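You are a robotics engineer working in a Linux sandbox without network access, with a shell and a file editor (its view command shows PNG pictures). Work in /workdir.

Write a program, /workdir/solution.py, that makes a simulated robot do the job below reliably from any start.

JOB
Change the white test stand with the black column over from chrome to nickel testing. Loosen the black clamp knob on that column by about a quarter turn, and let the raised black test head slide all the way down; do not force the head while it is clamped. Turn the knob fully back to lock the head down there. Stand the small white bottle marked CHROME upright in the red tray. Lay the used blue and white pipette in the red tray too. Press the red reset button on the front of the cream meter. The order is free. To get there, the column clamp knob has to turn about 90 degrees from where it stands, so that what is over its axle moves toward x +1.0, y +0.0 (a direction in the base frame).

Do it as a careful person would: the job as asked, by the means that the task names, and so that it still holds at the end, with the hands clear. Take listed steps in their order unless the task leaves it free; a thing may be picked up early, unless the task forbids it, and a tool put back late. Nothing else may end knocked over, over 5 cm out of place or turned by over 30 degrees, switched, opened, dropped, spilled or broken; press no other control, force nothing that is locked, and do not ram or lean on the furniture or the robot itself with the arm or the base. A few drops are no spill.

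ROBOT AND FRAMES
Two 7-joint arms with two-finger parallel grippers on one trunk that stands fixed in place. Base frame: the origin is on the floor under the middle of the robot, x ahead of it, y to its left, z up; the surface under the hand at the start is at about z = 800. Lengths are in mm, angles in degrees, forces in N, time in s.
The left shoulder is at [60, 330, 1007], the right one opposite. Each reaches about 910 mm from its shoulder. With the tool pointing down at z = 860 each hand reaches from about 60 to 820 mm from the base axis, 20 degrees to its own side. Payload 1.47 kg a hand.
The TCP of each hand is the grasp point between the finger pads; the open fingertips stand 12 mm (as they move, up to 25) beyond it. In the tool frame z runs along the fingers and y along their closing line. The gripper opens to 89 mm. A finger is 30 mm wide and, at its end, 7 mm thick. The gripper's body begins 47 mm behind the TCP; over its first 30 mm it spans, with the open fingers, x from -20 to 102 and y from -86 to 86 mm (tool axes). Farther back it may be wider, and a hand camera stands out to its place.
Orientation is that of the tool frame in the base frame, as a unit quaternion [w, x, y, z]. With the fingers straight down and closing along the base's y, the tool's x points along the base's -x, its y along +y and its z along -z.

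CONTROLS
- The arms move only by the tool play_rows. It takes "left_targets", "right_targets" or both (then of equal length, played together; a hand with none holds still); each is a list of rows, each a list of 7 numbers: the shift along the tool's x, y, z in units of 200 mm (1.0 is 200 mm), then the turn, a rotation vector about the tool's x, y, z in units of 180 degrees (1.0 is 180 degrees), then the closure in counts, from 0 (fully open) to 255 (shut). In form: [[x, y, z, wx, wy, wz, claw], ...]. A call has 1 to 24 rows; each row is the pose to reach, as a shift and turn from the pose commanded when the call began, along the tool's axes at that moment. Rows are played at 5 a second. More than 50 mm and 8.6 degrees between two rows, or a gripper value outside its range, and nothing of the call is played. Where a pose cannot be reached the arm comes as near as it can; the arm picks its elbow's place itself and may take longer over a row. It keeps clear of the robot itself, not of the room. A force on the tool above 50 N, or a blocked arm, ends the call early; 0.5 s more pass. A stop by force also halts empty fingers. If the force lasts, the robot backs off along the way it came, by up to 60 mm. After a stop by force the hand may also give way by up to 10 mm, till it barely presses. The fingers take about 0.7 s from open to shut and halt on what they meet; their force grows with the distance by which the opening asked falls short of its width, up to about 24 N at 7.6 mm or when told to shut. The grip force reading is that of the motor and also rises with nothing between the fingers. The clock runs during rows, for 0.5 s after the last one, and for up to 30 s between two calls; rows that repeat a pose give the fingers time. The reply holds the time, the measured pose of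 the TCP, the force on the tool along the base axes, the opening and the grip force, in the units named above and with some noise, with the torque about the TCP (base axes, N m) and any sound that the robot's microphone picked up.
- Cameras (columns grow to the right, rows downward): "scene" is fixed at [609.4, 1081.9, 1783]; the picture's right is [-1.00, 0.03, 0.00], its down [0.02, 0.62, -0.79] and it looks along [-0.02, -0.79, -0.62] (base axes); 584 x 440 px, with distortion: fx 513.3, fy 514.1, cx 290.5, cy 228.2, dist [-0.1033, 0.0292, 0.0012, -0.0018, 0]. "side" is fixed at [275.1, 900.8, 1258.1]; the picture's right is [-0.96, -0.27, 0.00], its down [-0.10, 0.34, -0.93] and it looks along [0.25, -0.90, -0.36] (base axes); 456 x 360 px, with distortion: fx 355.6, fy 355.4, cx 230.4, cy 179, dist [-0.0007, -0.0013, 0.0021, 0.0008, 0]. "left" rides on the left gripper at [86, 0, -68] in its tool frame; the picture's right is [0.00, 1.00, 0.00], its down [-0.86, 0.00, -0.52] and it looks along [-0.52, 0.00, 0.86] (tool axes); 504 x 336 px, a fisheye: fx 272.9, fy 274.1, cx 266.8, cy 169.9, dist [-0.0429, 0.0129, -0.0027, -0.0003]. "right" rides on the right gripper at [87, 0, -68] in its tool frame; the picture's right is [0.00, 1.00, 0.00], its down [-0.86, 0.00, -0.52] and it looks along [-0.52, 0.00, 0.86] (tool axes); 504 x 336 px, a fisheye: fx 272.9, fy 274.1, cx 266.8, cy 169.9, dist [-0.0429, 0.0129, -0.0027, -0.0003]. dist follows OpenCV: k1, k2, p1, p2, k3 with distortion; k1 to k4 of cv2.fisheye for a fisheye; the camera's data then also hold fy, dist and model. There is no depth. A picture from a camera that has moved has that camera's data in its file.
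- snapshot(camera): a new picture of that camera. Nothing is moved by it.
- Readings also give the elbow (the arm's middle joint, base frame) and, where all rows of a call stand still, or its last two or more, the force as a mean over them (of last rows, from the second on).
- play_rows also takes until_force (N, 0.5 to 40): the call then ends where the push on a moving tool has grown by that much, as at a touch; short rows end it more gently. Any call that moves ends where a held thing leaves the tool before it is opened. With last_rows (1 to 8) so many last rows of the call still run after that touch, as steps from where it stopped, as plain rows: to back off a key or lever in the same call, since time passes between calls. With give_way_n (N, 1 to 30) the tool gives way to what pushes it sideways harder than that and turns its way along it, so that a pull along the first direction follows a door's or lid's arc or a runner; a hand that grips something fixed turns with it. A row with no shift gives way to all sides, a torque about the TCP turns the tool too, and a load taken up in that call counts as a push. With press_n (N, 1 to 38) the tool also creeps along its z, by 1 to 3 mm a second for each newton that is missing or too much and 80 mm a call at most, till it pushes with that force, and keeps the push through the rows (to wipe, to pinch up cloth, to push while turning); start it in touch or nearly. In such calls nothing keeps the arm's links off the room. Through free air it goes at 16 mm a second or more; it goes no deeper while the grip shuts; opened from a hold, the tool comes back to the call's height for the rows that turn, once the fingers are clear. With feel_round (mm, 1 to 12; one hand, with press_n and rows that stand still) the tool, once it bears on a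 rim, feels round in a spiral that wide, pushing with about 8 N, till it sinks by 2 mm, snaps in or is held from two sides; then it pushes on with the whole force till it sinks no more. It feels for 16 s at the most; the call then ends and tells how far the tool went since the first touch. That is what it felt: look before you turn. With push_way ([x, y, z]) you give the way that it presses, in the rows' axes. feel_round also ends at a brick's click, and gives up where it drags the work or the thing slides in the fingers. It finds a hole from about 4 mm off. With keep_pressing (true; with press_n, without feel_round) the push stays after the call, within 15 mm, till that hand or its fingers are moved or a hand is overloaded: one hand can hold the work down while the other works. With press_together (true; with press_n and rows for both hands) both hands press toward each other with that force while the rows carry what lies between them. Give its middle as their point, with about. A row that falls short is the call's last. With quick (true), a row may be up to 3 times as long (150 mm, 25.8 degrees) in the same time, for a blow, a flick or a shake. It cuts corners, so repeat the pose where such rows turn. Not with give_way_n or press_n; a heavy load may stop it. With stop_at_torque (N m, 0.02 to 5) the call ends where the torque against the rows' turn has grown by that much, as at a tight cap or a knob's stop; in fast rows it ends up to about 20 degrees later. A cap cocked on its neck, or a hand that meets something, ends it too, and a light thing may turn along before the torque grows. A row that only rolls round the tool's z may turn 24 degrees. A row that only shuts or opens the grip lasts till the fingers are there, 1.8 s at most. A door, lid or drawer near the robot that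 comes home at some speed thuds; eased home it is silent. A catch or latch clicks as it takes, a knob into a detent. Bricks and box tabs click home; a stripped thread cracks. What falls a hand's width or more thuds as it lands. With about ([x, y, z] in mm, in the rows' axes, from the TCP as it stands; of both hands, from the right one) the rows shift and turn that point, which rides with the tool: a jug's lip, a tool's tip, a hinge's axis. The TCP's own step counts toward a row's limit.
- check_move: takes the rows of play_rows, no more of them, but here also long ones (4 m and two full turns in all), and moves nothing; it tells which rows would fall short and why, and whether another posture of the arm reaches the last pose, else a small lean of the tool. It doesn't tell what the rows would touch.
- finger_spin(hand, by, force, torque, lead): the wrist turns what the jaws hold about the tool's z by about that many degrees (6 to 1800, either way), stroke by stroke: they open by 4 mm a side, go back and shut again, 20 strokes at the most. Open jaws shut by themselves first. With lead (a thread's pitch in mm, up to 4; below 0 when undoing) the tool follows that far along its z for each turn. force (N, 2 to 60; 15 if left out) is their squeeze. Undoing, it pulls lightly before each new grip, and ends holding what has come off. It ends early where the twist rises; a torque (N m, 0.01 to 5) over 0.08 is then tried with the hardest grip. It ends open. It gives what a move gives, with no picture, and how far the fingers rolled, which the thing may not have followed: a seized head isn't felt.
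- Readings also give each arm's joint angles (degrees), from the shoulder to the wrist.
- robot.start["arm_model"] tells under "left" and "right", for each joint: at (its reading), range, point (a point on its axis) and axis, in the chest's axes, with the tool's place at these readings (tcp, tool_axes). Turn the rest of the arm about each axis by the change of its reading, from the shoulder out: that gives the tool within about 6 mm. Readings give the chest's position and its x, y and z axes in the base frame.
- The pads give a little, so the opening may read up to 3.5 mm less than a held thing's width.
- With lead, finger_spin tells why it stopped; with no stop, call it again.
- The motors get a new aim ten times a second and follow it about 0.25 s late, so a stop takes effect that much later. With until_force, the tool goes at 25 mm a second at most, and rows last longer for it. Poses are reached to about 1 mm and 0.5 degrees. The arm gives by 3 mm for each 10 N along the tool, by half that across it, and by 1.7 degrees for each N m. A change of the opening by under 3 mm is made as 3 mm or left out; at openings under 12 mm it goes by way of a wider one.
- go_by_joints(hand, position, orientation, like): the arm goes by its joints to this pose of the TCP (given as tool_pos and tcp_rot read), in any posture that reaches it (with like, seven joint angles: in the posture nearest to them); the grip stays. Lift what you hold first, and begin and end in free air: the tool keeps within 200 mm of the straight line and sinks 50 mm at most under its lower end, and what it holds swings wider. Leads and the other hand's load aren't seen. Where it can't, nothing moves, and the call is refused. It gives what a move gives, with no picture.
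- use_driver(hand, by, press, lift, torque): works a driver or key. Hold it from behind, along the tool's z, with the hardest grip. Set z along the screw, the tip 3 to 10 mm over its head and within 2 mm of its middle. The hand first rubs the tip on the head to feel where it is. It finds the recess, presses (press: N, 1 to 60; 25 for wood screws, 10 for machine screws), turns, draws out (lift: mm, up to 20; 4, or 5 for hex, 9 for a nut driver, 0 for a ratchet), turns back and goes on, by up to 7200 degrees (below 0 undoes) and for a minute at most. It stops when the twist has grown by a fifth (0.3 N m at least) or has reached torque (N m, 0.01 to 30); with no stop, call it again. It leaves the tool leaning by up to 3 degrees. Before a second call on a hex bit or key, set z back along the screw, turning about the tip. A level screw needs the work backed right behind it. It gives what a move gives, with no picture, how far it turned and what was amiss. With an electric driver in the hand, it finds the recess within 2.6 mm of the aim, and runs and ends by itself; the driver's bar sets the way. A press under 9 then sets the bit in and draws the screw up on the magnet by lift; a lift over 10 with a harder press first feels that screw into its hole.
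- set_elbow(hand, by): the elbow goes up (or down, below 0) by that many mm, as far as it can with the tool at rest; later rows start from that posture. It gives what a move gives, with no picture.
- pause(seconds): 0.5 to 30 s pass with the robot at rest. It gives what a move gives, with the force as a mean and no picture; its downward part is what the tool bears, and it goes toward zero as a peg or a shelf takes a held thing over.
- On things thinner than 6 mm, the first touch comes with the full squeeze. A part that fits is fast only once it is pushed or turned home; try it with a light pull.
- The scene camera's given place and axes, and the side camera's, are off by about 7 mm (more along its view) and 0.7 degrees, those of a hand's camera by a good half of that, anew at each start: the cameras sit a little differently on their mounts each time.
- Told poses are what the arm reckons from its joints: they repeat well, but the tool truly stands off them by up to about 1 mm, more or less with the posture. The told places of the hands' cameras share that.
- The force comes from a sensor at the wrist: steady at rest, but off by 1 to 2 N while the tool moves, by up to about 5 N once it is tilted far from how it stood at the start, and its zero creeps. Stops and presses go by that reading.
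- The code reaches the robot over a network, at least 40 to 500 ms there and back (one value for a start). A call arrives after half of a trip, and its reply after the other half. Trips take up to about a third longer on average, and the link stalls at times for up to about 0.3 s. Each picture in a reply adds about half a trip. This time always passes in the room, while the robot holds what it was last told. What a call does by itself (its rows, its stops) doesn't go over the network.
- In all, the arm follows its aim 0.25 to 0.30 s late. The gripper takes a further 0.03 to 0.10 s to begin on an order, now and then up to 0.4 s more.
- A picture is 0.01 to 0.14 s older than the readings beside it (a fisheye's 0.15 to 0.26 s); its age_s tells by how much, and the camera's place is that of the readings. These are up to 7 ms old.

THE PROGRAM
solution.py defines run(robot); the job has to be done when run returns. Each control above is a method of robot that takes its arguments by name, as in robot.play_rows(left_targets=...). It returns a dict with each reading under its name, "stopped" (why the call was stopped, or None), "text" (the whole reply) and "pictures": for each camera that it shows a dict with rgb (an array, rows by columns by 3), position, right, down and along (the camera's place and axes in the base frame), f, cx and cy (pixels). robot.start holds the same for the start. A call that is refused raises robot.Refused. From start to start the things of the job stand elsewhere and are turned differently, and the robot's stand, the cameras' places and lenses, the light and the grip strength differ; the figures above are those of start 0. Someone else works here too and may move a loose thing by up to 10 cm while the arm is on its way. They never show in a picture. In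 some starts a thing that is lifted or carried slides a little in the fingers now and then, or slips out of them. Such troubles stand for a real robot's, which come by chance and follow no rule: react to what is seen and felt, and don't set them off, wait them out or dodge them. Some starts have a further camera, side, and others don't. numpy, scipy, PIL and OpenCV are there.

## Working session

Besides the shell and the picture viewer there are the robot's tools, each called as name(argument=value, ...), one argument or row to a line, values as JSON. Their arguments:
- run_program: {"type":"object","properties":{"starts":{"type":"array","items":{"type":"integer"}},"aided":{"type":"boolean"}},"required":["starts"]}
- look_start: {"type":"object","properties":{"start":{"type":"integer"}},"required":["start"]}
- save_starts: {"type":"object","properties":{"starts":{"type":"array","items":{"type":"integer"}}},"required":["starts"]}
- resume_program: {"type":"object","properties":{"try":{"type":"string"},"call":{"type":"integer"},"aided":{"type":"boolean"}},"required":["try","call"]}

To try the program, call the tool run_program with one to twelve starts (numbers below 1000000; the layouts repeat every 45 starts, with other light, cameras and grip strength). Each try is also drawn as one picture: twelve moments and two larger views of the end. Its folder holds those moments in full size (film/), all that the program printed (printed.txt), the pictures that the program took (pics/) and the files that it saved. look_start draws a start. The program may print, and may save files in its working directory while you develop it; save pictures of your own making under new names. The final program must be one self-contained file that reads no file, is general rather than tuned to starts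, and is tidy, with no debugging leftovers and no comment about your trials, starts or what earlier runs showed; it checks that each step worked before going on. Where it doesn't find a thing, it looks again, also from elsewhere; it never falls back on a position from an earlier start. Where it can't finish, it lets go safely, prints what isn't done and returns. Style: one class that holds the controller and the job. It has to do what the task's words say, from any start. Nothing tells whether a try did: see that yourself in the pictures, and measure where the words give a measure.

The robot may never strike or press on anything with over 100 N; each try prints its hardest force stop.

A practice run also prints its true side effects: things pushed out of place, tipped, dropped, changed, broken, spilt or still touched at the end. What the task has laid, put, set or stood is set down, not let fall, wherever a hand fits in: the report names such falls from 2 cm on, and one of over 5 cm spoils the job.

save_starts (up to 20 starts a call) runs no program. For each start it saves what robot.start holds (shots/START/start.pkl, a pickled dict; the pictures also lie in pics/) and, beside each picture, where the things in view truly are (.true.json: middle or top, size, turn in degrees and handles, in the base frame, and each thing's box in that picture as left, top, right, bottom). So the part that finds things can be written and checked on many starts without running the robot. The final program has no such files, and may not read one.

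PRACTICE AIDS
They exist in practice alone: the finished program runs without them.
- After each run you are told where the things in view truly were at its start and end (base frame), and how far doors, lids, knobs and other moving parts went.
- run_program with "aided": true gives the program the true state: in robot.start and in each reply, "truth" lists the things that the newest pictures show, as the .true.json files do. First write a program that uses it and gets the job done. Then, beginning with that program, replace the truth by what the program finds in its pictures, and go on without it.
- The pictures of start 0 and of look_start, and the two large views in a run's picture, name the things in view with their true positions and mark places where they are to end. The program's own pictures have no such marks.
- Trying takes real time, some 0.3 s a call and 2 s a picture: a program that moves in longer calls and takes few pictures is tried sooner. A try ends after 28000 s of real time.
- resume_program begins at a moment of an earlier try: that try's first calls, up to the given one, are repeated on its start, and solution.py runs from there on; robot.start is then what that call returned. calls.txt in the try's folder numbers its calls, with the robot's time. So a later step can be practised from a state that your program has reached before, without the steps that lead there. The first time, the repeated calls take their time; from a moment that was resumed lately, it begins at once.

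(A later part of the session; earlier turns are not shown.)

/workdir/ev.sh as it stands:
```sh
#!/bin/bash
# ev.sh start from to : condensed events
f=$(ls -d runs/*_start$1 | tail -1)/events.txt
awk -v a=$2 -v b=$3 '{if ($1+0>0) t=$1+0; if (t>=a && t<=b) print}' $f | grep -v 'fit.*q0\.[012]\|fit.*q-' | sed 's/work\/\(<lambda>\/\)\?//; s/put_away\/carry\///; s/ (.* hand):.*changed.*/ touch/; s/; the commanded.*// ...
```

run_program(
  starts=[90,91,92,93,94,95,96,97,98,99],
)

```text
start 90: the program ran to its end; ended at 369 s after 153 calls; force stops 0; side effects: none; picture: runs/029_start90/film.png
truly, at the start (base frame, mm): column clamp knob middle [851.0, -174.0, 1007.0], turned to 0.0 degrees (shut 0.0, open 180.0); test head middle [770.0, -236.0, 1019.0], slid to 90.0 (shut 0.0, open 100.0); chrome electrolyte bottle middle [533.0, -157.0, 847.0], turned 49.0 degrees; reject tray top [485.0, 281.0, 804.0], turned 95.0 degrees; pipette middle [550.0, -11.0, 810.0], turned 90.0 degrees; bottle cap middle [552.0, -280.0, 888.0], turned -123.0 degrees; nickel electrolyte bottle middle [552.0, -280.0, 847.0], turned -123.0 degrees; test cell middle [713.0, -254.0, 971.0], slid to -2.0 (shut -2.0, open 4.0); balance knob middle [624.0, -33.0, 865.0], turned to 0.0 degrees (shut -120.0, open 120.0); water beaker middle [540.0, -383.0, 831.0], turned -138.0 degrees; end point knob middle [625.0, 32.0, 863.0], turned to 0.0 degrees (shut -60.0, open 60.0)
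truly, at the end (base frame, mm): column clamp knob middle [851.0, -174.0, 913.0], turned to 0.0 degrees (shut 0.0, open 180.0); test head middle [770.0, -237.0, 925.0], slid to -3.9 (shut 0.0, open 100.0); chrome electrolyte bottle middle [459.0, 199.0, 851.0], turned 49.0 degrees; reject tray top [485.0, 281.0, 804.0], turned 95.0 degrees; pipette middle [494.0, 269.0, 814.0], turned 127.0 degrees; reset button middle [624.0, -7.0, 860.0], slid to -0.0 (shut 0.0, open 2.0); pipette plunger middle [420.0, 368.0, 815.0], slid to -0.0 (shut 0.0, open 15.0); bottle cap middle [459.0, 199.0, 892.0], turned 49.0 degrees
truly, parts that move: column clamp knob turns from 0 (shut) to 180 (open) degrees: 0 at the start, 0 to 90.1 on the way, 0 at the end; test head slides from 0 (shut) to 100 (open) mm: 90 at the start, -4.2 to 90 on the way, -3.9 at the end; test cell slides from -2 (shut) to 4 (open) mm: -2 at the start, -2 to 4 on the way, 3.9 at the end; balance knob turns from -120 (shut) to 120 (open) degrees: 0 at the start, 0 to 0 on the way, 0 at the end; end point knob turns from -60 (shut) to 60 (open) degrees: 0 at the start, 0 to 0 on the way, 0 at the end; pipette plunger slides from 0 (shut) to 15 (open) mm: -0 at the start, -0 to -0 on the way, -0 at the end; left tilt foot turns from 0 (shut) to 95 (open) degrees: -0 at the start, -0 to -0 on the way, -0 at the end; right tilt foot turns from 0 (shut) to 95 (open) degrees: -0 at the start, -0 to -0 on the way, -0 at the end
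The changeover is done.

start 91: the program ran to its end; ended at 355 s after 162 calls; force stops 0; side effects: none; picture: runs/029_start91/film.png
truly, at the start (base frame, mm): column clamp knob middle [851.0, -74.0, 1007.0], turned to 0.0 degrees (shut 0.0, open 180.0); test head middle [770.0, -137.0, 1019.0], slid to 90.0 (shut 0.0, open 100.0); chrome electrolyte bottle middle [688.0, -372.0, 847.0], turned 33.0 degrees; reject tray top [465.0, 290.0, 804.0], turned -90.0 degrees; pipette middle [470.0, -77.0, 810.0], turned 1.0 degrees; reject tray middle [465.0, 290.0, 830.0], turned -90.0 degrees; bottle cap middle [552.0, -180.0, 888.0], turned -123.0 degrees; end point knob middle [625.0, 131.0, 863.0], turned to 0.0 degrees (shut -60.0, open 60.0); balance knob middle [624.0, 67.0, 865.0], turned to 0.0 degrees (shut -120.0, open 120.0); right tilt foot middle [627.0, 57.0, 819.0], turned to -0.0 degrees (shut 0.0, open 95.0); nickel electrolyte bottle middle [552.0, -180.0, 847.0], turned -123.0 degrees
truly, at the end (base frame, mm): column clamp knob middle [850.0, -76.0, 913.0], turned to 0.0 degrees (shut 0.0, open 180.0); test head middle [769.0, -138.0, 925.0], slid to -4.3 (shut 0.0, open 100.0); chrome electrolyte bottle middle [433.0, 209.0, 851.0], turned 113.0 degrees; reject tray top [465.0, 290.0, 804.0], turned -90.0 degrees; pipette middle [456.0, 302.0, 814.0], turned -57.0 degrees; reset button middle [625.0, 93.0, 860.0], slid to -0.0 (shut 0.0, open 2.0); anvil middle [478.0, -650.0, 1129.0], slid to -0.0 (shut -30.0, open 35.0); bottle cap middle [433.0, 209.0, 892.0], turned 113.0 degrees; handwheel middle [474.0, -650.0, 1009.0], turned to -0.0 degrees (shut -1350.0, open 1560.0)
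truly, parts that move: column clamp knob turns from 0 (shut) to 180 (open) degrees: 0 at the start, 0 to 98.9 on the way, 0 at the end; test head slides from 0 (shut) to 100 (open) mm: 90 at the start, -4.5 to 90 on the way, -4.3 at the end; end point knob turns from -60 (shut) to 60 (open) degrees: 0 at the start, 0 to 0 on the way, 0 at the end; balance knob turns from -120 (shut) to 120 (open) degrees: 0 at the start, 0 to 0 on the way, 0 at the end; right tilt foot turns from 0 (shut) to 95 (open) degrees: -0 at the start, -0 to -0 on the way, -0 at the end; test cell slides from -2 (shut) to 4 (open) mm: -2 at the start, -2 to 4 on the way, 4 at the end; pipette plunger slides from 0 (shut) to 15 (open) mm: -0 at the start, -0 to -0 on the way, -0 at the end; anvil slides from -30 (shut) to 35 (open) mm: -0 at the start, -0 to -0 on the way, -0 at the end
The changeover is done.

start 92: the program ran to its end; ended at 452 s after 190 calls; force stops 0; side effects: none; picture: runs/029_start92/film.png
truly, at the start (base frame, mm): column clamp knob middle [801.0, -174.0, 1007.0], turned to 0.0 degrees (shut 0.0, open 180.0); test head middle [720.0, -237.0, 1019.0], slid to 90.0 (shut 0.0, open 100.0); chrome electrolyte bottle middle [399.0, -532.0, 847.0], turned 87.0 degrees; reject tray top [415.0, 190.0, 804.0], turned -90.0 degrees; pipette middle [444.0, -134.0, 810.0], turned 51.0 degrees; bottle cap middle [502.0, -280.0, 888.0], turned -123.0 degrees; end point knob middle [575.0, 31.0, 863.0], turned to 0.0 degrees (shut -60.0, open 60.0); test cell middle [663.0, -254.0, 971.0], slid to -2.0 (shut -2.0, open 4.0); reject tray middle [415.0, 190.0, 830.0], turned -90.0 degrees; balance knob middle [574.0, -33.0, 865.0], turned to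 0.0 degrees (shut -120.0, open 120.0); nickel electrolyte bottle middle [502.0, -280.0, 847.0], turned -123.0 degrees
truly, at the end (base frame, mm): column clamp knob middle [802.0, -175.0, 914.0], turned to 0.0 degrees (shut 0.0, open 180.0); test head middle [721.0, -237.0, 925.0], slid to -3.4 (shut 0.0, open 100.0); chrome electrolyte bottle middle [365.0, 120.0, 851.0], turned 147.0 degrees; reject tray top [415.0, 190.0, 804.0], turned -90.0 degrees; pipette middle [423.0, 177.0, 814.0], turned 122.0 degrees; reset button middle [574.0, -7.0, 860.0], slid to -0.0 (shut 0.0, open 2.0); pipette plunger middle [358.0, 283.0, 815.0], slid to -0.0 (shut 0.0, open 15.0); bottle cap middle [365.0, 120.0, 892.0], turned 147.0 degrees; anvil middle [428.0, -750.0, 1129.0], slid to -0.0 (shut -30.0, open 35.0); bottle cap middle [502.0, -280.0, 888.0], turned -123.0 degrees; diamond indenter middle [428.0, -750.0, 1256.0], slid to -0.0 (shut 0.0, open 5.0)
truly, parts that move: column clamp knob turns from 0 (shut) to 180 (open) degrees: 0 at the start, 0 to 90.1 on the way, 0 at the end; test head slides from 0 (shut) to 100 (open) mm: 90 at the start, -4.1 to 90 on the way, -3.4 at the end; end point knob turns from -60 (shut) to 60 (open) degrees: 0 at the start, 0 to 0 on the way, 0 at the end; test cell slides from -2 (shut) to 4 (open) mm: -2 at the start, -2 to 4 on the way, 3.4 at the end; balance knob turns from -120 (shut) to 120 (open) degrees: 0 at the start, 0 to 0 on the way, 0 at the end; pipette plunger slides from 0 (shut) to 15 (open) mm: -0 at the start, -0 to -0 on the way, -0 at the end; anvil slides from -30 (shut) to 35 (open) mm: -0 at the start, -0 to -0 on the way, -0 at the end; diamond indenter slides from 0 (shut) to 5 (open) mm: -0 at the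 start, -0 to -0 on the way, -0 at the end
Could not lay the pipette in the tray yet: the pipette slipped out of the fingers
The changeover is done.

start 93: the program ran to its end; ended at 341 s after 151 calls; force stops 0; side effects: none; picture: runs/029_start93/film.png
truly, at the start (base frame, mm): column clamp knob middle [851.0, -174.0, 1007.0], turned to 0.0 degrees (shut 0.0, open 180.0); test head middle [770.0, -237.0, 1019.0], slid to 90.0 (shut 0.0, open 100.0); chrome electrolyte bottle middle [667.0, -525.0, 847.0], turned 21.0 degrees; reject tray top [463.0, 225.0, 804.0], turned -82.0 degrees; pipette middle [429.0, -90.0, 810.0], turned 96.0 degrees; pipette plunger middle [416.0, 34.0, 811.0], slid to -0.0 (shut 0.0, open 15.0); nickel electrolyte bottle middle [552.0, -280.0, 847.0], turned -123.0 degrees; reject tray middle [463.0, 225.0, 830.0], turned -82.0 degrees; end point knob middle [625.0, 31.0, 863.0], turned to 0.0 degrees (shut -60.0, open 60.0); test cell middle [713.0, -254.0, 971.0], slid to -2.0 (shut -2.0, open 4.0); balance knob middle [624.0, -33.0, 865.0], turned to 0.0 degrees (shut -120.0, open 120.0); water beaker middle [540.0, -384.0, 831.0], turned -138.0 degrees
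truly, at the end (base frame, mm): column clamp knob middle [851.0, -175.0, 913.0], turned to 0.0 degrees (shut 0.0, open 180.0); test head middle [770.0, -237.0, 925.0], slid to -3.9 (shut 0.0, open 100.0); chrome electrolyte bottle middle [425.0, 148.0, 851.0], turned 21.0 degrees; reject tray top [463.0, 225.0, 804.0], turned -82.0 degrees; pipette middle [472.0, 213.0, 814.0], turned 130.0 degrees; reset button middle [624.0, -7.0, 860.0], slid to -0.0 (shut 0.0, open 2.0); pipette plunger middle [393.0, 308.0, 815.0], slid to -0.0 (shut 0.0, open 15.0); bottle cap middle [425.0, 148.0, 892.0], turned 21.0 degrees
truly, parts that move: column clamp knob turns from 0 (shut) to 180 (open) degrees: 0 at the start, 0 to 89.8 on the way, 0 at the end; test head slides from 0 (shut) to 100 (open) mm: 90 at the start, -4.2 to 90 on the way, -3.9 at the end; pipette plunger slides from 0 (shut) to 15 (open) mm: -0 at the start, -0 to -0 on the way, -0 at the end; end point knob turns from -60 (shut) to 60 (open) degrees: 0 at the start, 0 to 0 on the way, 0 at the end; test cell slides from -2 (shut) to 4 (open) mm: -2 at the start, -2 to 4 on the way, 3.9 at the end; balance knob turns from -120 (shut) to 120 (open) degrees: 0 at the start, 0 to 0 on the way, 0 at the end; left tilt foot turns from 0 (shut) to 95 (open) degrees: -0 at the start, -0 to -0 on the way, -0 at the end; right tilt foot turns from 0 (shut) to 95 (open) degrees: -0 at the start, -0 to -0 on the way, -0 at the end
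The changeover is done.

start 94: the program ran to its end; ended at 493 s after 208 calls; force stops 0; side effects: none; picture: runs/029_start94/film.png
truly, at the start (base frame, mm): column clamp knob middle [801.0, -74.0, 1007.0], turned to 0.0 degrees (shut 0.0, open 180.0); test head middle [720.0, -136.0, 1019.0], slid to 90.0 (shut 0.0, open 100.0); chrome electrolyte bottle middle [582.0, -420.0, 847.0], turned -128.0 degrees; reject tray top [490.0, 480.0, 804.0], turned 82.0 degrees; pipette middle [396.0, 60.0, 810.0], turned -127.0 degrees; bottle cap middle [502.0, -180.0, 888.0], turned -123.0 degrees; test cell middle [663.0, -154.0, 971.0], slid to -2.0 (shut -2.0, open 4.0); nickel electrolyte bottle middle [502.0, -180.0, 847.0], turned -123.0 degrees; pipette plunger middle [321.0, -39.0, 811.0], slid to -0.0 (shut 0.0, open 15.0); end point knob middle [575.0, 132.0, 863.0], turned to 0.0 degrees (shut -60.0, open 60.0); water beaker middle [490.0, -283.0, 831.0], turned -138.0 degrees; balance knob middle [574.0, 67.0, 865.0], turned to 0.0 degrees (shut -120.0, open 120.0); spanner middle [632.0, -129.0, 856.0], turned -82.0 degrees; rubber pad middle [625.0, -138.0, 845.0], turned -90.0 degrees; waste beaker middle [485.0, -346.0, 831.0], turned -140.0 degrees
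truly, at the end (base frame, mm): column clamp knob middle [801.0, -74.0, 913.0], turned to 0.0 degrees (shut 0.0, open 180.0); test head middle [720.0, -136.0, 925.0], slid to -4.0 (shut 0.0, open 100.0); chrome electrolyte bottle middle [447.0, 406.0, 851.0], turned -8.0 degrees; reject tray top [490.0, 480.0, 804.0], turned 82.0 degrees; pipette middle [484.0, 494.0, 814.0], turned -66.0 degrees; reset button middle [574.0, 93.0, 860.0], slid to -0.0 (shut 0.0, open 2.0); anvil middle [428.0, -650.0, 1129.0], slid to -0.0 (shut -30.0, open 35.0); diamond indenter middle [428.0, -650.0, 1256.0], slid to -0.0 (shut 0.0, open 5.0); bottle cap middle [447.0, 406.0, 892.0], turned -8.0 degrees; handwheel middle [424.0, -650.0, 1009.0], turned to -0.0 degrees (shut -1350.0, open 1560.0)
truly, parts that move: column clamp knob turns from 0 (shut) to 180 (open) degrees: 0 at the start, 0 to 89.6 on the way, 0 at the end; test head slides from 0 (shut) to 100 (open) mm: 90 at the start, -4.1 to 90 on the way, -4 at the end; test cell slides from -2 (shut) to 4 (open) mm: -2 at the start, -2 to 4 on the way, 4 at the end; pipette plunger slides from 0 (shut) to 15 (open) mm: -0 at the start, -0 to -0 on the way, -0 at the end; end point knob turns from -60 (shut) to 60 (open) degrees: 0 at the start, 0 to 0 on the way, 0 at the end; balance knob turns from -120 (shut) to 120 (open) degrees: 0 at the start, 0 to 0 on the way, 0 at the end; anvil slides from -30 (shut) to 35 (open) mm: -0 at the start, -0 to -0 on the way, -0 at the end; diamond indenter slides from 0 (shut) to 5 (open) mm: -0 at the start, -0 to -0 on the way, -0 at the end
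Could not lay the pipette in the tray yet: the pipette slipped out of the fingers
The changeover is done.

start 95: the program ran to its end; ended at 379 s after 165 calls; force stops 0; side effects: none; picture: runs/029_start95/film.png
truly, at the start (base frame, mm): column clamp knob middle [801.0, -124.0, 1007.0], turned to 0.0 degrees (shut 0.0, open 180.0); test head middle [720.0, -187.0, 1019.0], slid to 90.0 (shut 0.0, open 100.0); chrome electrolyte bottle middle [473.0, -149.0, 847.0], turned 107.0 degrees; reject tray top [400.0, 219.0, 804.0], turned 88.0 degrees; pipette middle [441.0, -30.0, 810.0], turned 179.0 degrees; bottle cap middle [473.0, -149.0, 888.0], turned 107.0 degrees; bottle cap middle [502.0, -230.0, 888.0], turned -123.0 degrees; reject tray middle [400.0, 219.0, 830.0], turned 88.0 degrees; test cell middle [663.0, -204.0, 971.0], slid to -2.0 (shut -2.0, open 4.0); end point knob middle [575.0, 81.0, 863.0], turned to 0.0 degrees (shut -60.0, open 60.0); nickel electrolyte bottle middle [502.0, -230.0, 847.0], turned -123.0 degrees; balance knob middle [574.0, 17.0, 865.0], turned to 0.0 degrees (shut -120.0, open 120.0); pipette plunger middle [317.0, -28.0, 811.0], slid to -0.0 (shut 0.0, open 15.0); left tilt foot middle [584.0, 255.0, 819.0], turned to -0.0 degrees (shut 0.0, open 95.0); water beaker middle [490.0, -334.0, 831.0], turned -138.0 degrees; right tilt foot middle [577.0, 7.0, 819.0], turned to -0.0 degrees (shut 0.0, open 95.0)
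truly, at the end (base frame, mm): column clamp knob middle [801.0, -124.0, 913.0], turned to 0.0 degrees (shut 0.0, open 180.0); test head middle [720.0, -187.0, 925.0], slid to -3.9 (shut 0.0, open 100.0); chrome electrolyte bottle middle [365.0, 140.0, 851.0], turned -154.0 degrees; reject tray top [400.0, 219.0, 804.0], turned 88.0 degrees; pipette middle [390.0, 233.0, 814.0], turned -60.0 degrees; reset button middle [574.0, 43.0, 860.0], slid to -0.0 (shut 0.0, open 2.0); anvil middle [428.0, -700.0, 1129.0], slid to -0.0 (shut -30.0, open 35.0); diamond indenter middle [428.0, -700.0, 1256.0], slid to -0.0 (shut 0.0, open 5.0); bottle cap middle [365.0, 140.0, 892.0], turned -154.0 degrees; handwheel middle [424.0, -700.0, 1009.0], turned to -0.0 degrees (shut -1350.0, open 1560.0); reject tray middle [400.0, 219.0, 830.0], turned 88.0 degrees
truly, parts that move: column clamp knob turns from 0 (shut) to 180 (open) degrees: 0 at the start, 0 to 89.9 on the way, 0 at the end; test head slides from 0 (shut) to 100 (open) mm: 90 at the start, -4.1 to 90 on the way, -3.9 at the end; test cell slides from -2 (shut) to 4 (open) mm: -2 at the start, -2 to 4 on the way, 3.9 at the end; end point knob turns from -60 (shut) to 60 (open) degrees: 0 at the start, 0 to 0 on the way, 0 at the end; balance knob turns from -120 (shut) to 120 (open) degrees: 0 at the start, 0 to 0 on the way, 0 at the end; pipette plunger slides from 0 (shut) to 15 (open) mm: -0 at the start, -0 to -0 on the way, -0 at the end; left tilt foot turns from 0 (shut) to 95 (open) degrees: -0 at the start, -0 to -0 on the way, -0 at the end; right tilt foot turns from 0 (shut) to 95 (open) degrees: -0 at the start, -0 to -0 on the way, -0 at the end
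The changeover is done.

start 96: the program ran to its end; ended at 359 s after 153 calls; force stops 0; side effects: none; picture: runs/029_start96/film.png
truly, at the start (base frame, mm): column clamp knob middle [801.0, -124.0, 1007.0], turned to 0.0 degrees (shut 0.0, open 180.0); test head middle [720.0, -187.0, 1019.0], slid to 90.0 (shut 0.0, open 100.0); chrome electrolyte bottle middle [595.0, -378.0, 847.0], turned -112.0 degrees; reject tray top [482.0, 420.0, 804.0], turned 167.0 degrees; pipette middle [415.0, 0.0, 810.0], turned 156.0 degrees; diamond indenter middle [428.0, -700.0, 1256.0], slid to -0.0 (shut 0.0, open 5.0); anvil middle [428.0, -700.0, 1129.0], slid to -0.0 (shut -30.0, open 35.0); handwheel middle [424.0, -700.0, 1009.0], turned to -0.0 degrees (shut -1350.0, open 1560.0)
truly, at the end (base frame, mm): column clamp knob middle [801.0, -124.0, 913.0], turned to 0.0 degrees (shut 0.0, open 180.0); test head middle [720.0, -187.0, 925.0], slid to -4.0 (shut 0.0, open 100.0); chrome electrolyte bottle middle [414.0, 397.0, 851.0], turned -12.0 degrees; reject tray top [482.0, 420.0, 804.0], turned 167.0 degrees; pipette middle [472.0, 430.0, 814.0], turned -46.0 degrees; reset button middle [574.0, 43.0, 860.0], slid to -0.0 (shut 0.0, open 2.0); bottle cap middle [414.0, 397.0, 892.0], turned -12.0 degrees; anvil middle [428.0, -700.0, 1129.0], slid to -0.0 (shut -30.0, open 35.0); diamond indenter middle [428.0, -700.0, 1256.0], slid to -0.0 (shut 0.0, open 5.0); handwheel middle [424.0, -700.0, 1009.0], turned to -0.0 degrees (shut -1350.0, open 1560.0)
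truly, parts that move: column clamp knob turns from 0 (shut) to 180 (open) degrees: 0 at the start, 0 to 90.7 on the way, 0 at the end; test head slides from 0 (shut) to 100 (open) mm: 90 at the start, -4.1 to 90 on the way, -4 at the end; diamond indenter slides from 0 (shut) to 5 (open) mm: -0 at the start, -0 to -0 on the way, -0 at the end; anvil slides from -30 (shut) to 35 (open) mm: -0 at the start, -0 to -0 on the way, -0 at the end; handwheel turns from -1350 (shut) to 1560 (open) degrees: -0 at the start, -0 to -0 on the way, -0 at the end; pipette plunger slides from 0 (shut) to 15 (open) mm: -0 at the start, -0 to -0 on the way, -0 at the end; test cell slides from -2 (shut) to 4 (open) mm: -2 at the start, -2 to 4 on the way, 3.9 at the end; balance knob turns from -120 (shut) to 120 (open) degrees: 0 at the start, 0 to 0 on the way, 0 at the end
The changeover is done.

start 97: the program ran to its end; ended at 366 s after 150 calls; force stops 0; side effects: none; picture: runs/029_start97/film.png
truly, at the start (base frame, mm): column clamp knob middle [851.0, -174.0, 1007.0], turned to 0.0 degrees (shut 0.0, open 180.0); test head middle [770.0, -237.0, 1019.0], slid to 90.0 (shut 0.0, open 100.0); chrome electrolyte bottle middle [498.0, -544.0, 847.0], turned 94.0 degrees; reject tray top [476.0, 391.0, 804.0], turned 10.0 degrees; pipette middle [474.0, -92.0, 810.0], turned -16.0 degrees; nickel electrolyte bottle middle [552.0, -280.0, 847.0], turned -123.0 degrees; test cell middle [713.0, -254.0, 971.0], slid to -2.0 (shut -2.0, open 4.0)
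truly, at the end (base frame, mm): column clamp knob middle [852.0, -174.0, 913.0], turned to 0.0 degrees (shut 0.0, open 180.0); test head middle [770.0, -237.0, 925.0], slid to -4.0 (shut 0.0, open 100.0); chrome electrolyte bottle middle [405.0, 330.0, 851.0], turned -156.0 degrees; reject tray top [476.0, 391.0, 804.0], turned 10.0 degrees; pipette middle [461.0, 396.0, 815.0], turned -22.0 degrees; reset button middle [624.0, -7.0, 860.0], slid to -0.0 (shut 0.0, open 2.0); bottle cap middle [405.0, 330.0, 892.0], turned -156.0 degrees
truly, parts that move: column clamp knob turns from 0 (shut) to 180 (open) degrees: 0 at the start, 0 to 90.2 on the way, 0 at the end; test head slides from 0 (shut) to 100 (open) mm: 90 at the start, -4.1 to 90 on the way, -4 at the end; test cell slides from -2 (shut) to 4 (open) mm: -2 at the start, -2 to 4 on the way, 4 at the end; balance knob turns from -120 (shut) to 120 (open) degrees: 0 at the start, 0 to 0 on the way, 0 at the end; end point knob turns from -60 (shut) to 60 (open) degrees: 0 at the start, 0 to 0 on the way, 0 at the end; left tilt foot turns from 0 (shut) to 95 (open) degrees: -0 at the start, -0 to -0 on the way, -0 at the end; right tilt foot turns from 0 (shut) to 95 (open) degrees: -0 at the start, -0 to -0 on the way, -0 at the end; pipette plunger slides from 0 (shut) to 15 (open) mm: -0 at the start, -0 to -0 on the way, -0 at the end
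The changeover is done.

start 98: the program ran to its end; ended at 347 s after 152 calls; force stops 0; side effects: none; picture: runs/029_start98/film.png
truly, at the start (base frame, mm): column clamp knob middle [751.0, -124.0, 1007.0], turned to 0.0 degrees (shut 0.0, open 180.0); test head middle [670.0, -187.0, 1019.0], slid to 90.0 (shut 0.0, open 100.0); chrome electrolyte bottle middle [533.0, -450.0, 847.0], turned -148.0 degrees; reject tray top [424.0, 437.0, 804.0], turned -27.0 degrees; pipette middle [346.0, -149.0, 810.0], turned 95.0 degrees; bottle cap middle [452.0, -230.0, 888.0], turned -123.0 degrees; test cell middle [613.0, -204.0, 971.0], slid to -2.0 (shut -2.0, open 4.0); end point knob middle [525.0, 81.0, 863.0], turned to 0.0 degrees (shut -60.0, open 60.0); balance knob middle [524.0, 17.0, 865.0], turned to 0.0 degrees (shut -120.0, open 120.0); nickel electrolyte bottle middle [452.0, -230.0, 847.0], turned -123.0 degrees; left tilt foot middle [534.0, 255.0, 819.0], turned to -0.0 degrees (shut 0.0, open 95.0); pipette plunger middle [335.0, -25.0, 811.0], slid to -0.0 (shut 0.0, open 15.0); water beaker middle [440.0, -334.0, 831.0], turned -138.0 degrees; spanner middle [582.0, -179.0, 856.0], turned -82.0 degrees; rubber pad middle [575.0, -188.0, 845.0], turned -90.0 degrees; right tilt foot middle [527.0, 7.0, 819.0], turned to -0.0 degrees (shut 0.0, open 95.0)
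truly, at the end (base frame, mm): column clamp knob middle [752.0, -124.0, 913.0], turned to 0.0 degrees (shut 0.0, open 180.0); test head middle [670.0, -187.0, 925.0], slid to -3.9 (shut 0.0, open 100.0); chrome electrolyte bottle middle [450.0, 380.0, 851.0], turned -49.0 degrees; reject tray top [424.0, 437.0, 804.0], turned -27.0 degrees; pipette middle [440.0, 439.0, 815.0], turned -175.0 degrees; reset button middle [524.0, 43.0, 860.0], slid to -0.0 (shut 0.0, open 2.0); anvil middle [378.0, -700.0, 1129.0], slid to -0.0 (shut -30.0, open 35.0); pipette plunger middle [316.0, 427.0, 815.0], slid to -0.0 (shut 0.0, open 15.0); bottle cap middle [450.0, 380.0, 892.0], turned -49.0 degrees; diamond indenter middle [378.0, -700.0, 1256.0], slid to -0.0 (shut 0.0, open 5.0); handwheel middle [374.0, -700.0, 1009.0], turned to -0.0 degrees (shut -1350.0, open 1560.0); waste beaker middle [435.0, -396.0, 831.0], turned -140.0 degrees; bottle cap middle [452.0, -230.0, 888.0], turned -123.0 degrees; reject tray middle [424.0, 437.0, 830.0], turned -27.0 degrees; water beaker middle [440.0, -334.0, 831.0], turned -138.0 degrees
truly, parts that move: column clamp knob turns from 0 (shut) to 180 (open) degrees: 0 at the start, 0 to 91.1 on the way, 0 at the end; test head slides from 0 (shut) to 100 (open) mm: 90 at the start, -4.2 to 90 on the way, -3.9 at the end; test cell slides from -2 (shut) to 4 (open) mm: -2 at the start, -2 to 4 on the way, 3.8 at the end; end point knob turns from -60 (shut) to 60 (open) degrees: 0 at the start, 0 to 0 on the way, 0 at the end; balance knob turns from -120 (shut) to 120 (open) degrees: 0 at the start, 0 to 0 on the way, 0 at the end; left tilt foot turns from 0 (shut) to 95 (open) degrees: -0 at the start, -0 to -0 on the way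, -0 at the end; pipette plunger slides from 0 (shut) to 15 (open) mm: -0 at the start, -0 to -0 on the way, -0 at the end; right tilt foot turns from 0 (shut) to 95 (open) degrees: -0 at the start, -0 to -0 on the way, -0 at the end
The changeover is done.

start 99: the program ran to its end; ended at 335 s after 151 calls; force stops 0; side effects: none; picture: runs/029_start99/film.png
truly, at the start (base frame, mm): column clamp knob middle [751.0, -174.0, 1007.0], turned to 0.0 degrees (shut 0.0, open 180.0); test head middle [670.0, -237.0, 1019.0], slid to 90.0 (shut 0.0, open 100.0); chrome electrolyte bottle middle [289.0, -393.0, 847.0], turned -86.0 degrees; reject tray top [365.0, 190.0, 804.0], turned -90.0 degrees; pipette middle [428.0, -71.0, 810.0], turned -87.0 degrees; bottle cap middle [452.0, -280.0, 888.0], turned -123.0 degrees; test cell middle [613.0, -254.0, 971.0], slid to -2.0 (shut -2.0, open 4.0); bottle cap middle [289.0, -393.0, 888.0], turned -86.0 degrees; nickel electrolyte bottle middle [452.0, -280.0, 847.0], turned -123.0 degrees; pipette plunger middle [434.0, -194.0, 811.0], slid to -0.0 (shut 0.0, open 15.0); end point knob middle [525.0, 31.0, 863.0], turned to 0.0 degrees (shut -60.0, open 60.0); reject tray middle [365.0, 190.0, 830.0], turned -90.0 degrees; balance knob middle [524.0, -33.0, 865.0], turned to 0.0 degrees (shut -120.0, open 120.0); spanner middle [582.0, -229.0, 856.0], turned -82.0 degrees
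truly, at the end (base frame, mm): column clamp knob middle [751.0, -174.0, 913.0], turned to 0.0 degrees (shut 0.0, open 180.0); test head middle [670.0, -237.0, 925.0], slid to -3.9 (shut 0.0, open 100.0); chrome electrolyte bottle middle [333.0, 109.0, 851.0], turned -6.0 degrees; reject tray top [365.0, 190.0, 804.0], turned -90.0 degrees; pipette middle [360.0, 198.0, 814.0], turned -58.0 degrees; reset button middle [524.0, -7.0, 860.0], slid to -0.0 (shut 0.0, open 2.0); bottle cap middle [452.0, -280.0, 888.0], turned -123.0 degrees; anvil middle [378.0, -750.0, 1129.0], slid to -0.0 (shut -30.0, open 35.0); waste beaker middle [435.0, -446.0, 831.0], turned -140.0 degrees; water beaker middle [440.0, -384.0, 831.0], turned -138.0 degrees; bottle cap middle [333.0, 109.0, 892.0], turned -6.0 degrees; handwheel middle [374.0, -750.0, 1009.0], turned to -0.0 degrees (shut -1350.0, open 1560.0); nickel electrolyte bottle middle [452.0, -280.0, 847.0], turned -123.0 degrees; reject tray middle [365.0, 190.0, 830.0], turned -90.0 degrees
truly, parts that move: column clamp knob turns from 0 (shut) to 180 (open) degrees: 0 at the start, 0 to 90.1 on the way, 0 at the end; test head slides from 0 (shut) to 100 (open) mm: 90 at the start, -4.1 to 90 on the way, -3.9 at the end; test cell slides from -2 (shut) to 4 (open) mm: -2 at the start, -2 to 4 on the way, 3.9 at the end; pipette plunger slides from 0 (shut) to 15 (open) mm: -0 at the start, -0 to -0 on the way, -0 at the end; end point knob turns from -60 (shut) to 60 (open) degrees: 0 at the start, 0 to 0 on the way, 0 at the end; balance knob turns from -120 (shut) to 120 (open) degrees: 0 at the start, 0 to 0 on the way, 0 at the end; right tilt foot turns from 0 (shut) to 95 (open) degrees: -0 at the start, -0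 to -0 on the way, -0 at the end; anvil slides from -30 (shut) to 35 (open) mm: -0 at the start, -0 to -0 on the way, -0 at the end
The changeover is done.
```

```bash
cd /workdir && ./ev.sh 92 80 230 | grep -v "survey" | head -50; echo; ./ev.sh 94 80 260 | grep -v survey | head -60
```

```text
 80.0 follow r 15 [ 359.7 -200.1 1150.1] F [ 0.1 0.1 -0.1] w 88.8 
 84.9 follow r 12 [ 170.7 -400.2 1150.7] F [ 0.5 0.5 -0.1] w 88.8 
 88.6 follow l 12 [ 361. 201.2 1149.7] F [ 0.1 -0.1 -0.2] w 88.8 
 90.4 grip l 1 [ 360.6 200.1 1149.3] F [ 0.2 -0.1 -0.1] w 29.6 
 94.9 follow l 16 [471.8 -97.3 913.6] F [ 0. -0.1 0.1] w 29.6 
 94.9 look 9 left attempt/pick/close_in/locate [471.8 -97.3 913.6]
 fit n1 [472.8 -97.4 800. 51.1 0. ] q0.88
 96.8 follow l 1 [473. -96.4 903.6] F [ 0.1 -0.1 -0.1] w 29.6 
 99.0 feel l 6 [472.9 -97.8 881.9] F [ 0. 0. -0.1] w 29.6 
 99.0 look 10 left attempt/pick/close_in/locate [472.9 -97.8 881.9]
 fit n1 [472.8 -97.3 800. 51. 0. ] q0.90
 102.2 feel l 8 [472.4 -97.9 852.4] F [ 0.2 -0.2 0. ] w 29.6 
 102.2 look 11 left attempt/pick/close_in/locate [472.4 -97.9 852.4]
 fit n1 [472.8 -97.5 800. 51.3 0. ] q0.90
 105.1 feel l 7 [472.9 -97.3 828.2] F [ 0. -0.2 -0.1] w 29.6 
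 106.7 grip l 1 [472.9 -97.3 828.3] F [-0.1 -0.2 0.1] w 20.8 
 109.0 follow l 8 [472.7 -96.5 919.1] F [-0.1 -0.1 -0.2] w 0.0 stopped in row 9 (left hand): the held thing left the tool
 110.8 grip l 1 [472.7 -96.6 919.2] F [ 0.1 -0.2 -0.1] w 28.1 
 112.4 follow l 2 [472.6 -96.4 929.8] F [ 0. -0.1 0. ] w 28.1 
 116.9 follow l 16 [ 359.6 200.1 1149.8] F [ 0.1 -0.3 -0.1] w 28.1 
 120.5 follow l 12 [ 170.2 400.1 1150.4] F [ 0.2 -0.2 0. ] w 28.1 
 122.3 grip l 1 [ 170.3 400. 1150.4] F [ 0.2 -0.3 0.2] w 88.8 
 126.0 follow l 12 [ 360.1 199.5 1150.3] F [-0.1 -0.2 0. ] w 88.8 
 129.8 follow l 13 [ 329.6 150.5 1180.4] F [ 0. 0. -0.1] w 88.8 
 135.6 follow l 22 [ 432.3 149.6 1103.7] F [0.4 0.2 0. ] w 88.8 
 137.5 follow l 3 [ 441.1 150.3 1096.6] F [0.5 0. 0. ] w 88.8 
 141.3 follow l 11 [ 440.9 420.6 1096.4] F [ 0.7 -0.3 0.2] w 88.8 
 145.9 follow l 15 [ 359.7 199.8 1148.8] F [ 0.1 -0.3 -0.2] w 88.8 
 149.6 follow l 12 [ 170. 399.6 1149.5] F [ 0. -0.3 0. ] w 88.8 
 153.2 follow r 12 [ 360.3 -199.7 1149.8] F [-0.2 0.2 -0.2] w 88.8 
 156.8 follow r 11 [ 330.1 -350.3 1180.2] F [ 0.4 0.8 -0.2] w 88.8 
 161.0 follow r 13 [ 329.2 -49.9 1179.8] F [0. 0.1 0.1] w 88.8 
 166.8 follow r 22 [ 424. -58.4 1110.1] F [-0.5 -0.1 0.4] w 88.8 
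 169.0 follow r 5 [ 441.2 -60.6 1096.7] F [-0.4 0.1 0.4] w 88.8 
 173.1 follow r 12 [ 441.2 -339.7 1097.8] F [-0.2 0.4 0.4] w 88.8 
 fit n7 [414.4 190.5 800. 89.9 0. ] q0.80
 fit n7 [ 485.8 -108.7 800. 68.1 0. ] q0.70
 fit n7 [ 398. -532.1 800. 0. 0. ] q0.82
 fit n7 [ 501. -279.7 800. 0. 0. ] q0.70
 178.4 follow r 15 [ 360.9 -200. 1150.5] F [0.4 0.2 0. ] w 88.8 
 183.3 follow r 12 [ 169.6 -399.3 1150.5] F [0.2 0.1 0. ] w 88.8 
 186.9 follow l 12 [ 360.6 200.2 1151.4] F [-0.1 -0.2 0. ] w 88.8 
 189.2 grip l 1 [ 360.5 200.3 1151.4] F [-0.2 0. -0.2] w 30.4 
 193.8 follow l 17 [ 486.9 -107.8 913.1] F [ 0. -0.3 0. ] w 30.4 
 193.8 look 19 left attempt/pick/close_in/locate [ 486.9 -107.8 913.1]
 fit n1 [ 485.7 -109.6 800. 68.1 0. ] q0.87
 195.7 follow l 1 [ 485.6 -110. 903.6] F [ 0. -0.3 0.1] w 30.4 
 197.9 feel l 6 [ 485.6 -110.1 882.2] F [ 0.1 -0.3 0. ] w 30.4 
 197.9 look 20 left attempt/pick/close_in/locate [ 485.6 -110.1 882.2]
 fit n1 [ 485.7 -109.3 800. 68. 0. ] q0.90

 80.3 follow r 15 [ 360.8 -199.5 1149.4] F [ 0.1 -0.2 0.1] w 88.8 
 85.2 follow r 12 [ 169.6 -399.3 1149.2] F [0. 0.1 0.1] w 88.8 
 88.9 follow l 12 [ 359.4 199.2 1150. ] F [ 0. 0.2 -0.3] w 88.8 
 90.8 grip l 1 [ 359.3 199.2 1150. ] F [-0.1 0.2 -0.2] w 29.5 
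 96.0 follow l 22 [366.3 20.8 971. ] F [-0.2 0. 0.1] w 29.5 
 97.7 follow l 2 [366.1 21.5 913.8] F [-0.2 -0.1 0.2] w 29.5 
 97.7 look 9 left attempt/pick/close_in/locate [366.1 21.5 913.8]
 fit n1 [366.6 21.9 800. 233. 0. ] q0.88
 99.6 follow l 1 [366.1 21.2 903.5] F [ 0.3 -0.1 0. ] w 29.5 
 101.8 feel l 6 [367.6 22.1 881.8] F [ 0.2 0. -0.2] w 29.5 
 101.8 look 10 left attempt/pick/close_in/locate [367.6 22.1 881.8]
 fit n1 [366.7 22.1 800. 233. 0. ] q0.91
 105.0 feel l 8 [366.7 21.9 853.3] F [ 0.1 0.2 -0.3] w 29.5 
 105.0 look 11 left attempt/pick/close_in/locate [366.7 21.9 853.3]
 fit n1 [366.6 21.8 800. 232.9 0. ] q0.88
 107.9 feel l 7 [366.7 22.1 827.3] F [ 0. 0.2 -0.6] w 29.5 
 109.5 grip l 1 [366.7 22.1 827.4] F [ 0. 0.1 -0.3] w 20.9 
 111.2 follow l 8 [366.6 21.4 886. ] F [-0.1 0.1 -0.3] w 0.0 stopped in row 6 (left hand): the held thing left the tool
 113.1 grip l 1 [366.6 21.5 885.8] F [ 0. 0. -0.4] w 28.1 
 115.3 follow l 5 [366.2 21.1 930.2] F [-0.4 -0.2 -0.7] w 28.1 
 120.6 follow l 22 [ 359.8 191.5 1142.5] F [-0.2 -0.3 -0.3] w 28.1 
 122.2 follow l 2 [ 360.1 200.4 1149.8] F [-0.1 0.1 0. ] w 28.1 
 125.9 follow l 12 [ 169.8 399.7 1149.7] F [-0.1 0.1 0. ] w 28.1 
 127.9 grip l 1 [ 169.8 399.6 1149.7] F [ 0. 0.1 -0.2] w 88.8 
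 131.6 follow l 12 [ 359.6 199.9 1149.6] F [-0.2 0.2 -0.5] w 88.8 
 135.4 follow l 13 [ 329.9 149.9 1180.7] F [ 0.4 0.1 -0.1] w 88.8 
 141.2 follow l 22 [ 432.6 150.8 1103.6] F [ 0.1 0. -0.1] w 88.8 
 143.0 follow l 3 [ 441.6 149.5 1096.9] F [-0.4 0. -0.3] w 88.8 
 147.1 follow l 12 [ 441.4 420. 1096.1] F [-0.1 -0.2 -0.3] w 88.8 
 151.8 follow l 15 [ 361.1 200. 1150.6] F [-0.2 0.3 -0.5] w 88.8 
 155.5 follow l 12 [ 169.3 399.8 1150.3] F [ 0. -0.1 -0.1] w 88.8 
 159.1 follow r 12 [ 360.2 -199.9 1150.1] F [0.2 0. 0.1] w 88.8 
 162.6 follow r 11 [ 329.3 -350. 1179.8] F [0.6 0.2 0.1] w 88.8 
 166.9 follow r 13 [ 329.1 -50.2 1180.9] F [0.3 0.2 0.4] w 88.8 
 172.7 follow r 22 [ 423.6 -58.2 1110.3] F [0. 0. 0.3] w 88.8 
 174.9 follow r 5 [ 442. -60.3 1096.4] F [0. 0.1 0.5] w 88.8 
 179.0 follow r 12 [ 441.5 -340.4 1096.5] F [0.3 0.1 0. ] w 88.8 
 fit n7 [489.5 478.7 800. 82.2 0. ] q0.88
 fit n7 [364.4 36. 800. 230.2 0. ] q0.73
 fit n7 [ 582.5 -420.1 800. 0. 0. ] q0.87
 fit n7 [ 501.2 -180.2 800. 0. 0. ] q0.70
 184.2 follow r 15 [ 359.9 -200.4 1150.1] F [0.3 0.4 0.1] w 88.8 
 189.1 follow r 12 [ 169.2 -399.4 1149.9] F [0.4 0.1 0.2] w 88.8 
 192.8 follow l 12 [ 359.5 199. 1149.6] F [-0.2 0.3 0. ] w 88.8 
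 194.6 grip l 1 [ 359.4 199.1 1149.7] F [-0.2 0.3 0. ] w 29.5 
 199.9 follow l 22 [365.1 36.2 941.2] F [0.1 0.6 0. ] w 29.5 
 201.3 follow l 1 [364.5 36.5 913.2] F [ 0. 0. -0.2] w 29.5 
 201.3 look 19 left attempt/pick/close_in/locate [364.5 36.5 913.2]
 fit n1 [364.7 36.5 800. 230.2 0. ] q0.89
 203.3 follow l 1 [364.5 36.7 903.7] F [ 0.3 0.2 -0.1] w 29.5 
 205.5 feel l 6 [365.2 36.3 882.3] F [0.2 0.4 0.1] w 29.5 
 205.5 look 20 left attempt/pick/close_in/locate [365.2 36.3 882.3]
 fit n1 [364.7 36.6 800. 230.1 0. ] q0.91
 208.6 feel l 8 [364.5 36.9 853. ] F [-0.3 0.4 -0.1] w 29.5 
 208.6 look 21 left attempt/pick/close_in/locate [364.5 36.9 853. ]
 fit n1 [364.9 37. 800. 230. 0. ] q0.86
 211.6 feel l 7 [364.3 36.8 827. ] F [ 0. 0.6 -0.2] w 29.5 
 213.2 grip l 1 [364.4 36.9 827.3] F [0. 0.8 0.2] w 20.9 
 216.1 follow l 8 [364.9 36.5 919.9] F [-0.2 0.5 -0.8] w 20.9 
 220.8 follow l 17 [500.6 451. 917.6] F [-0.2 0.5 -1. ] w 20.9 
```

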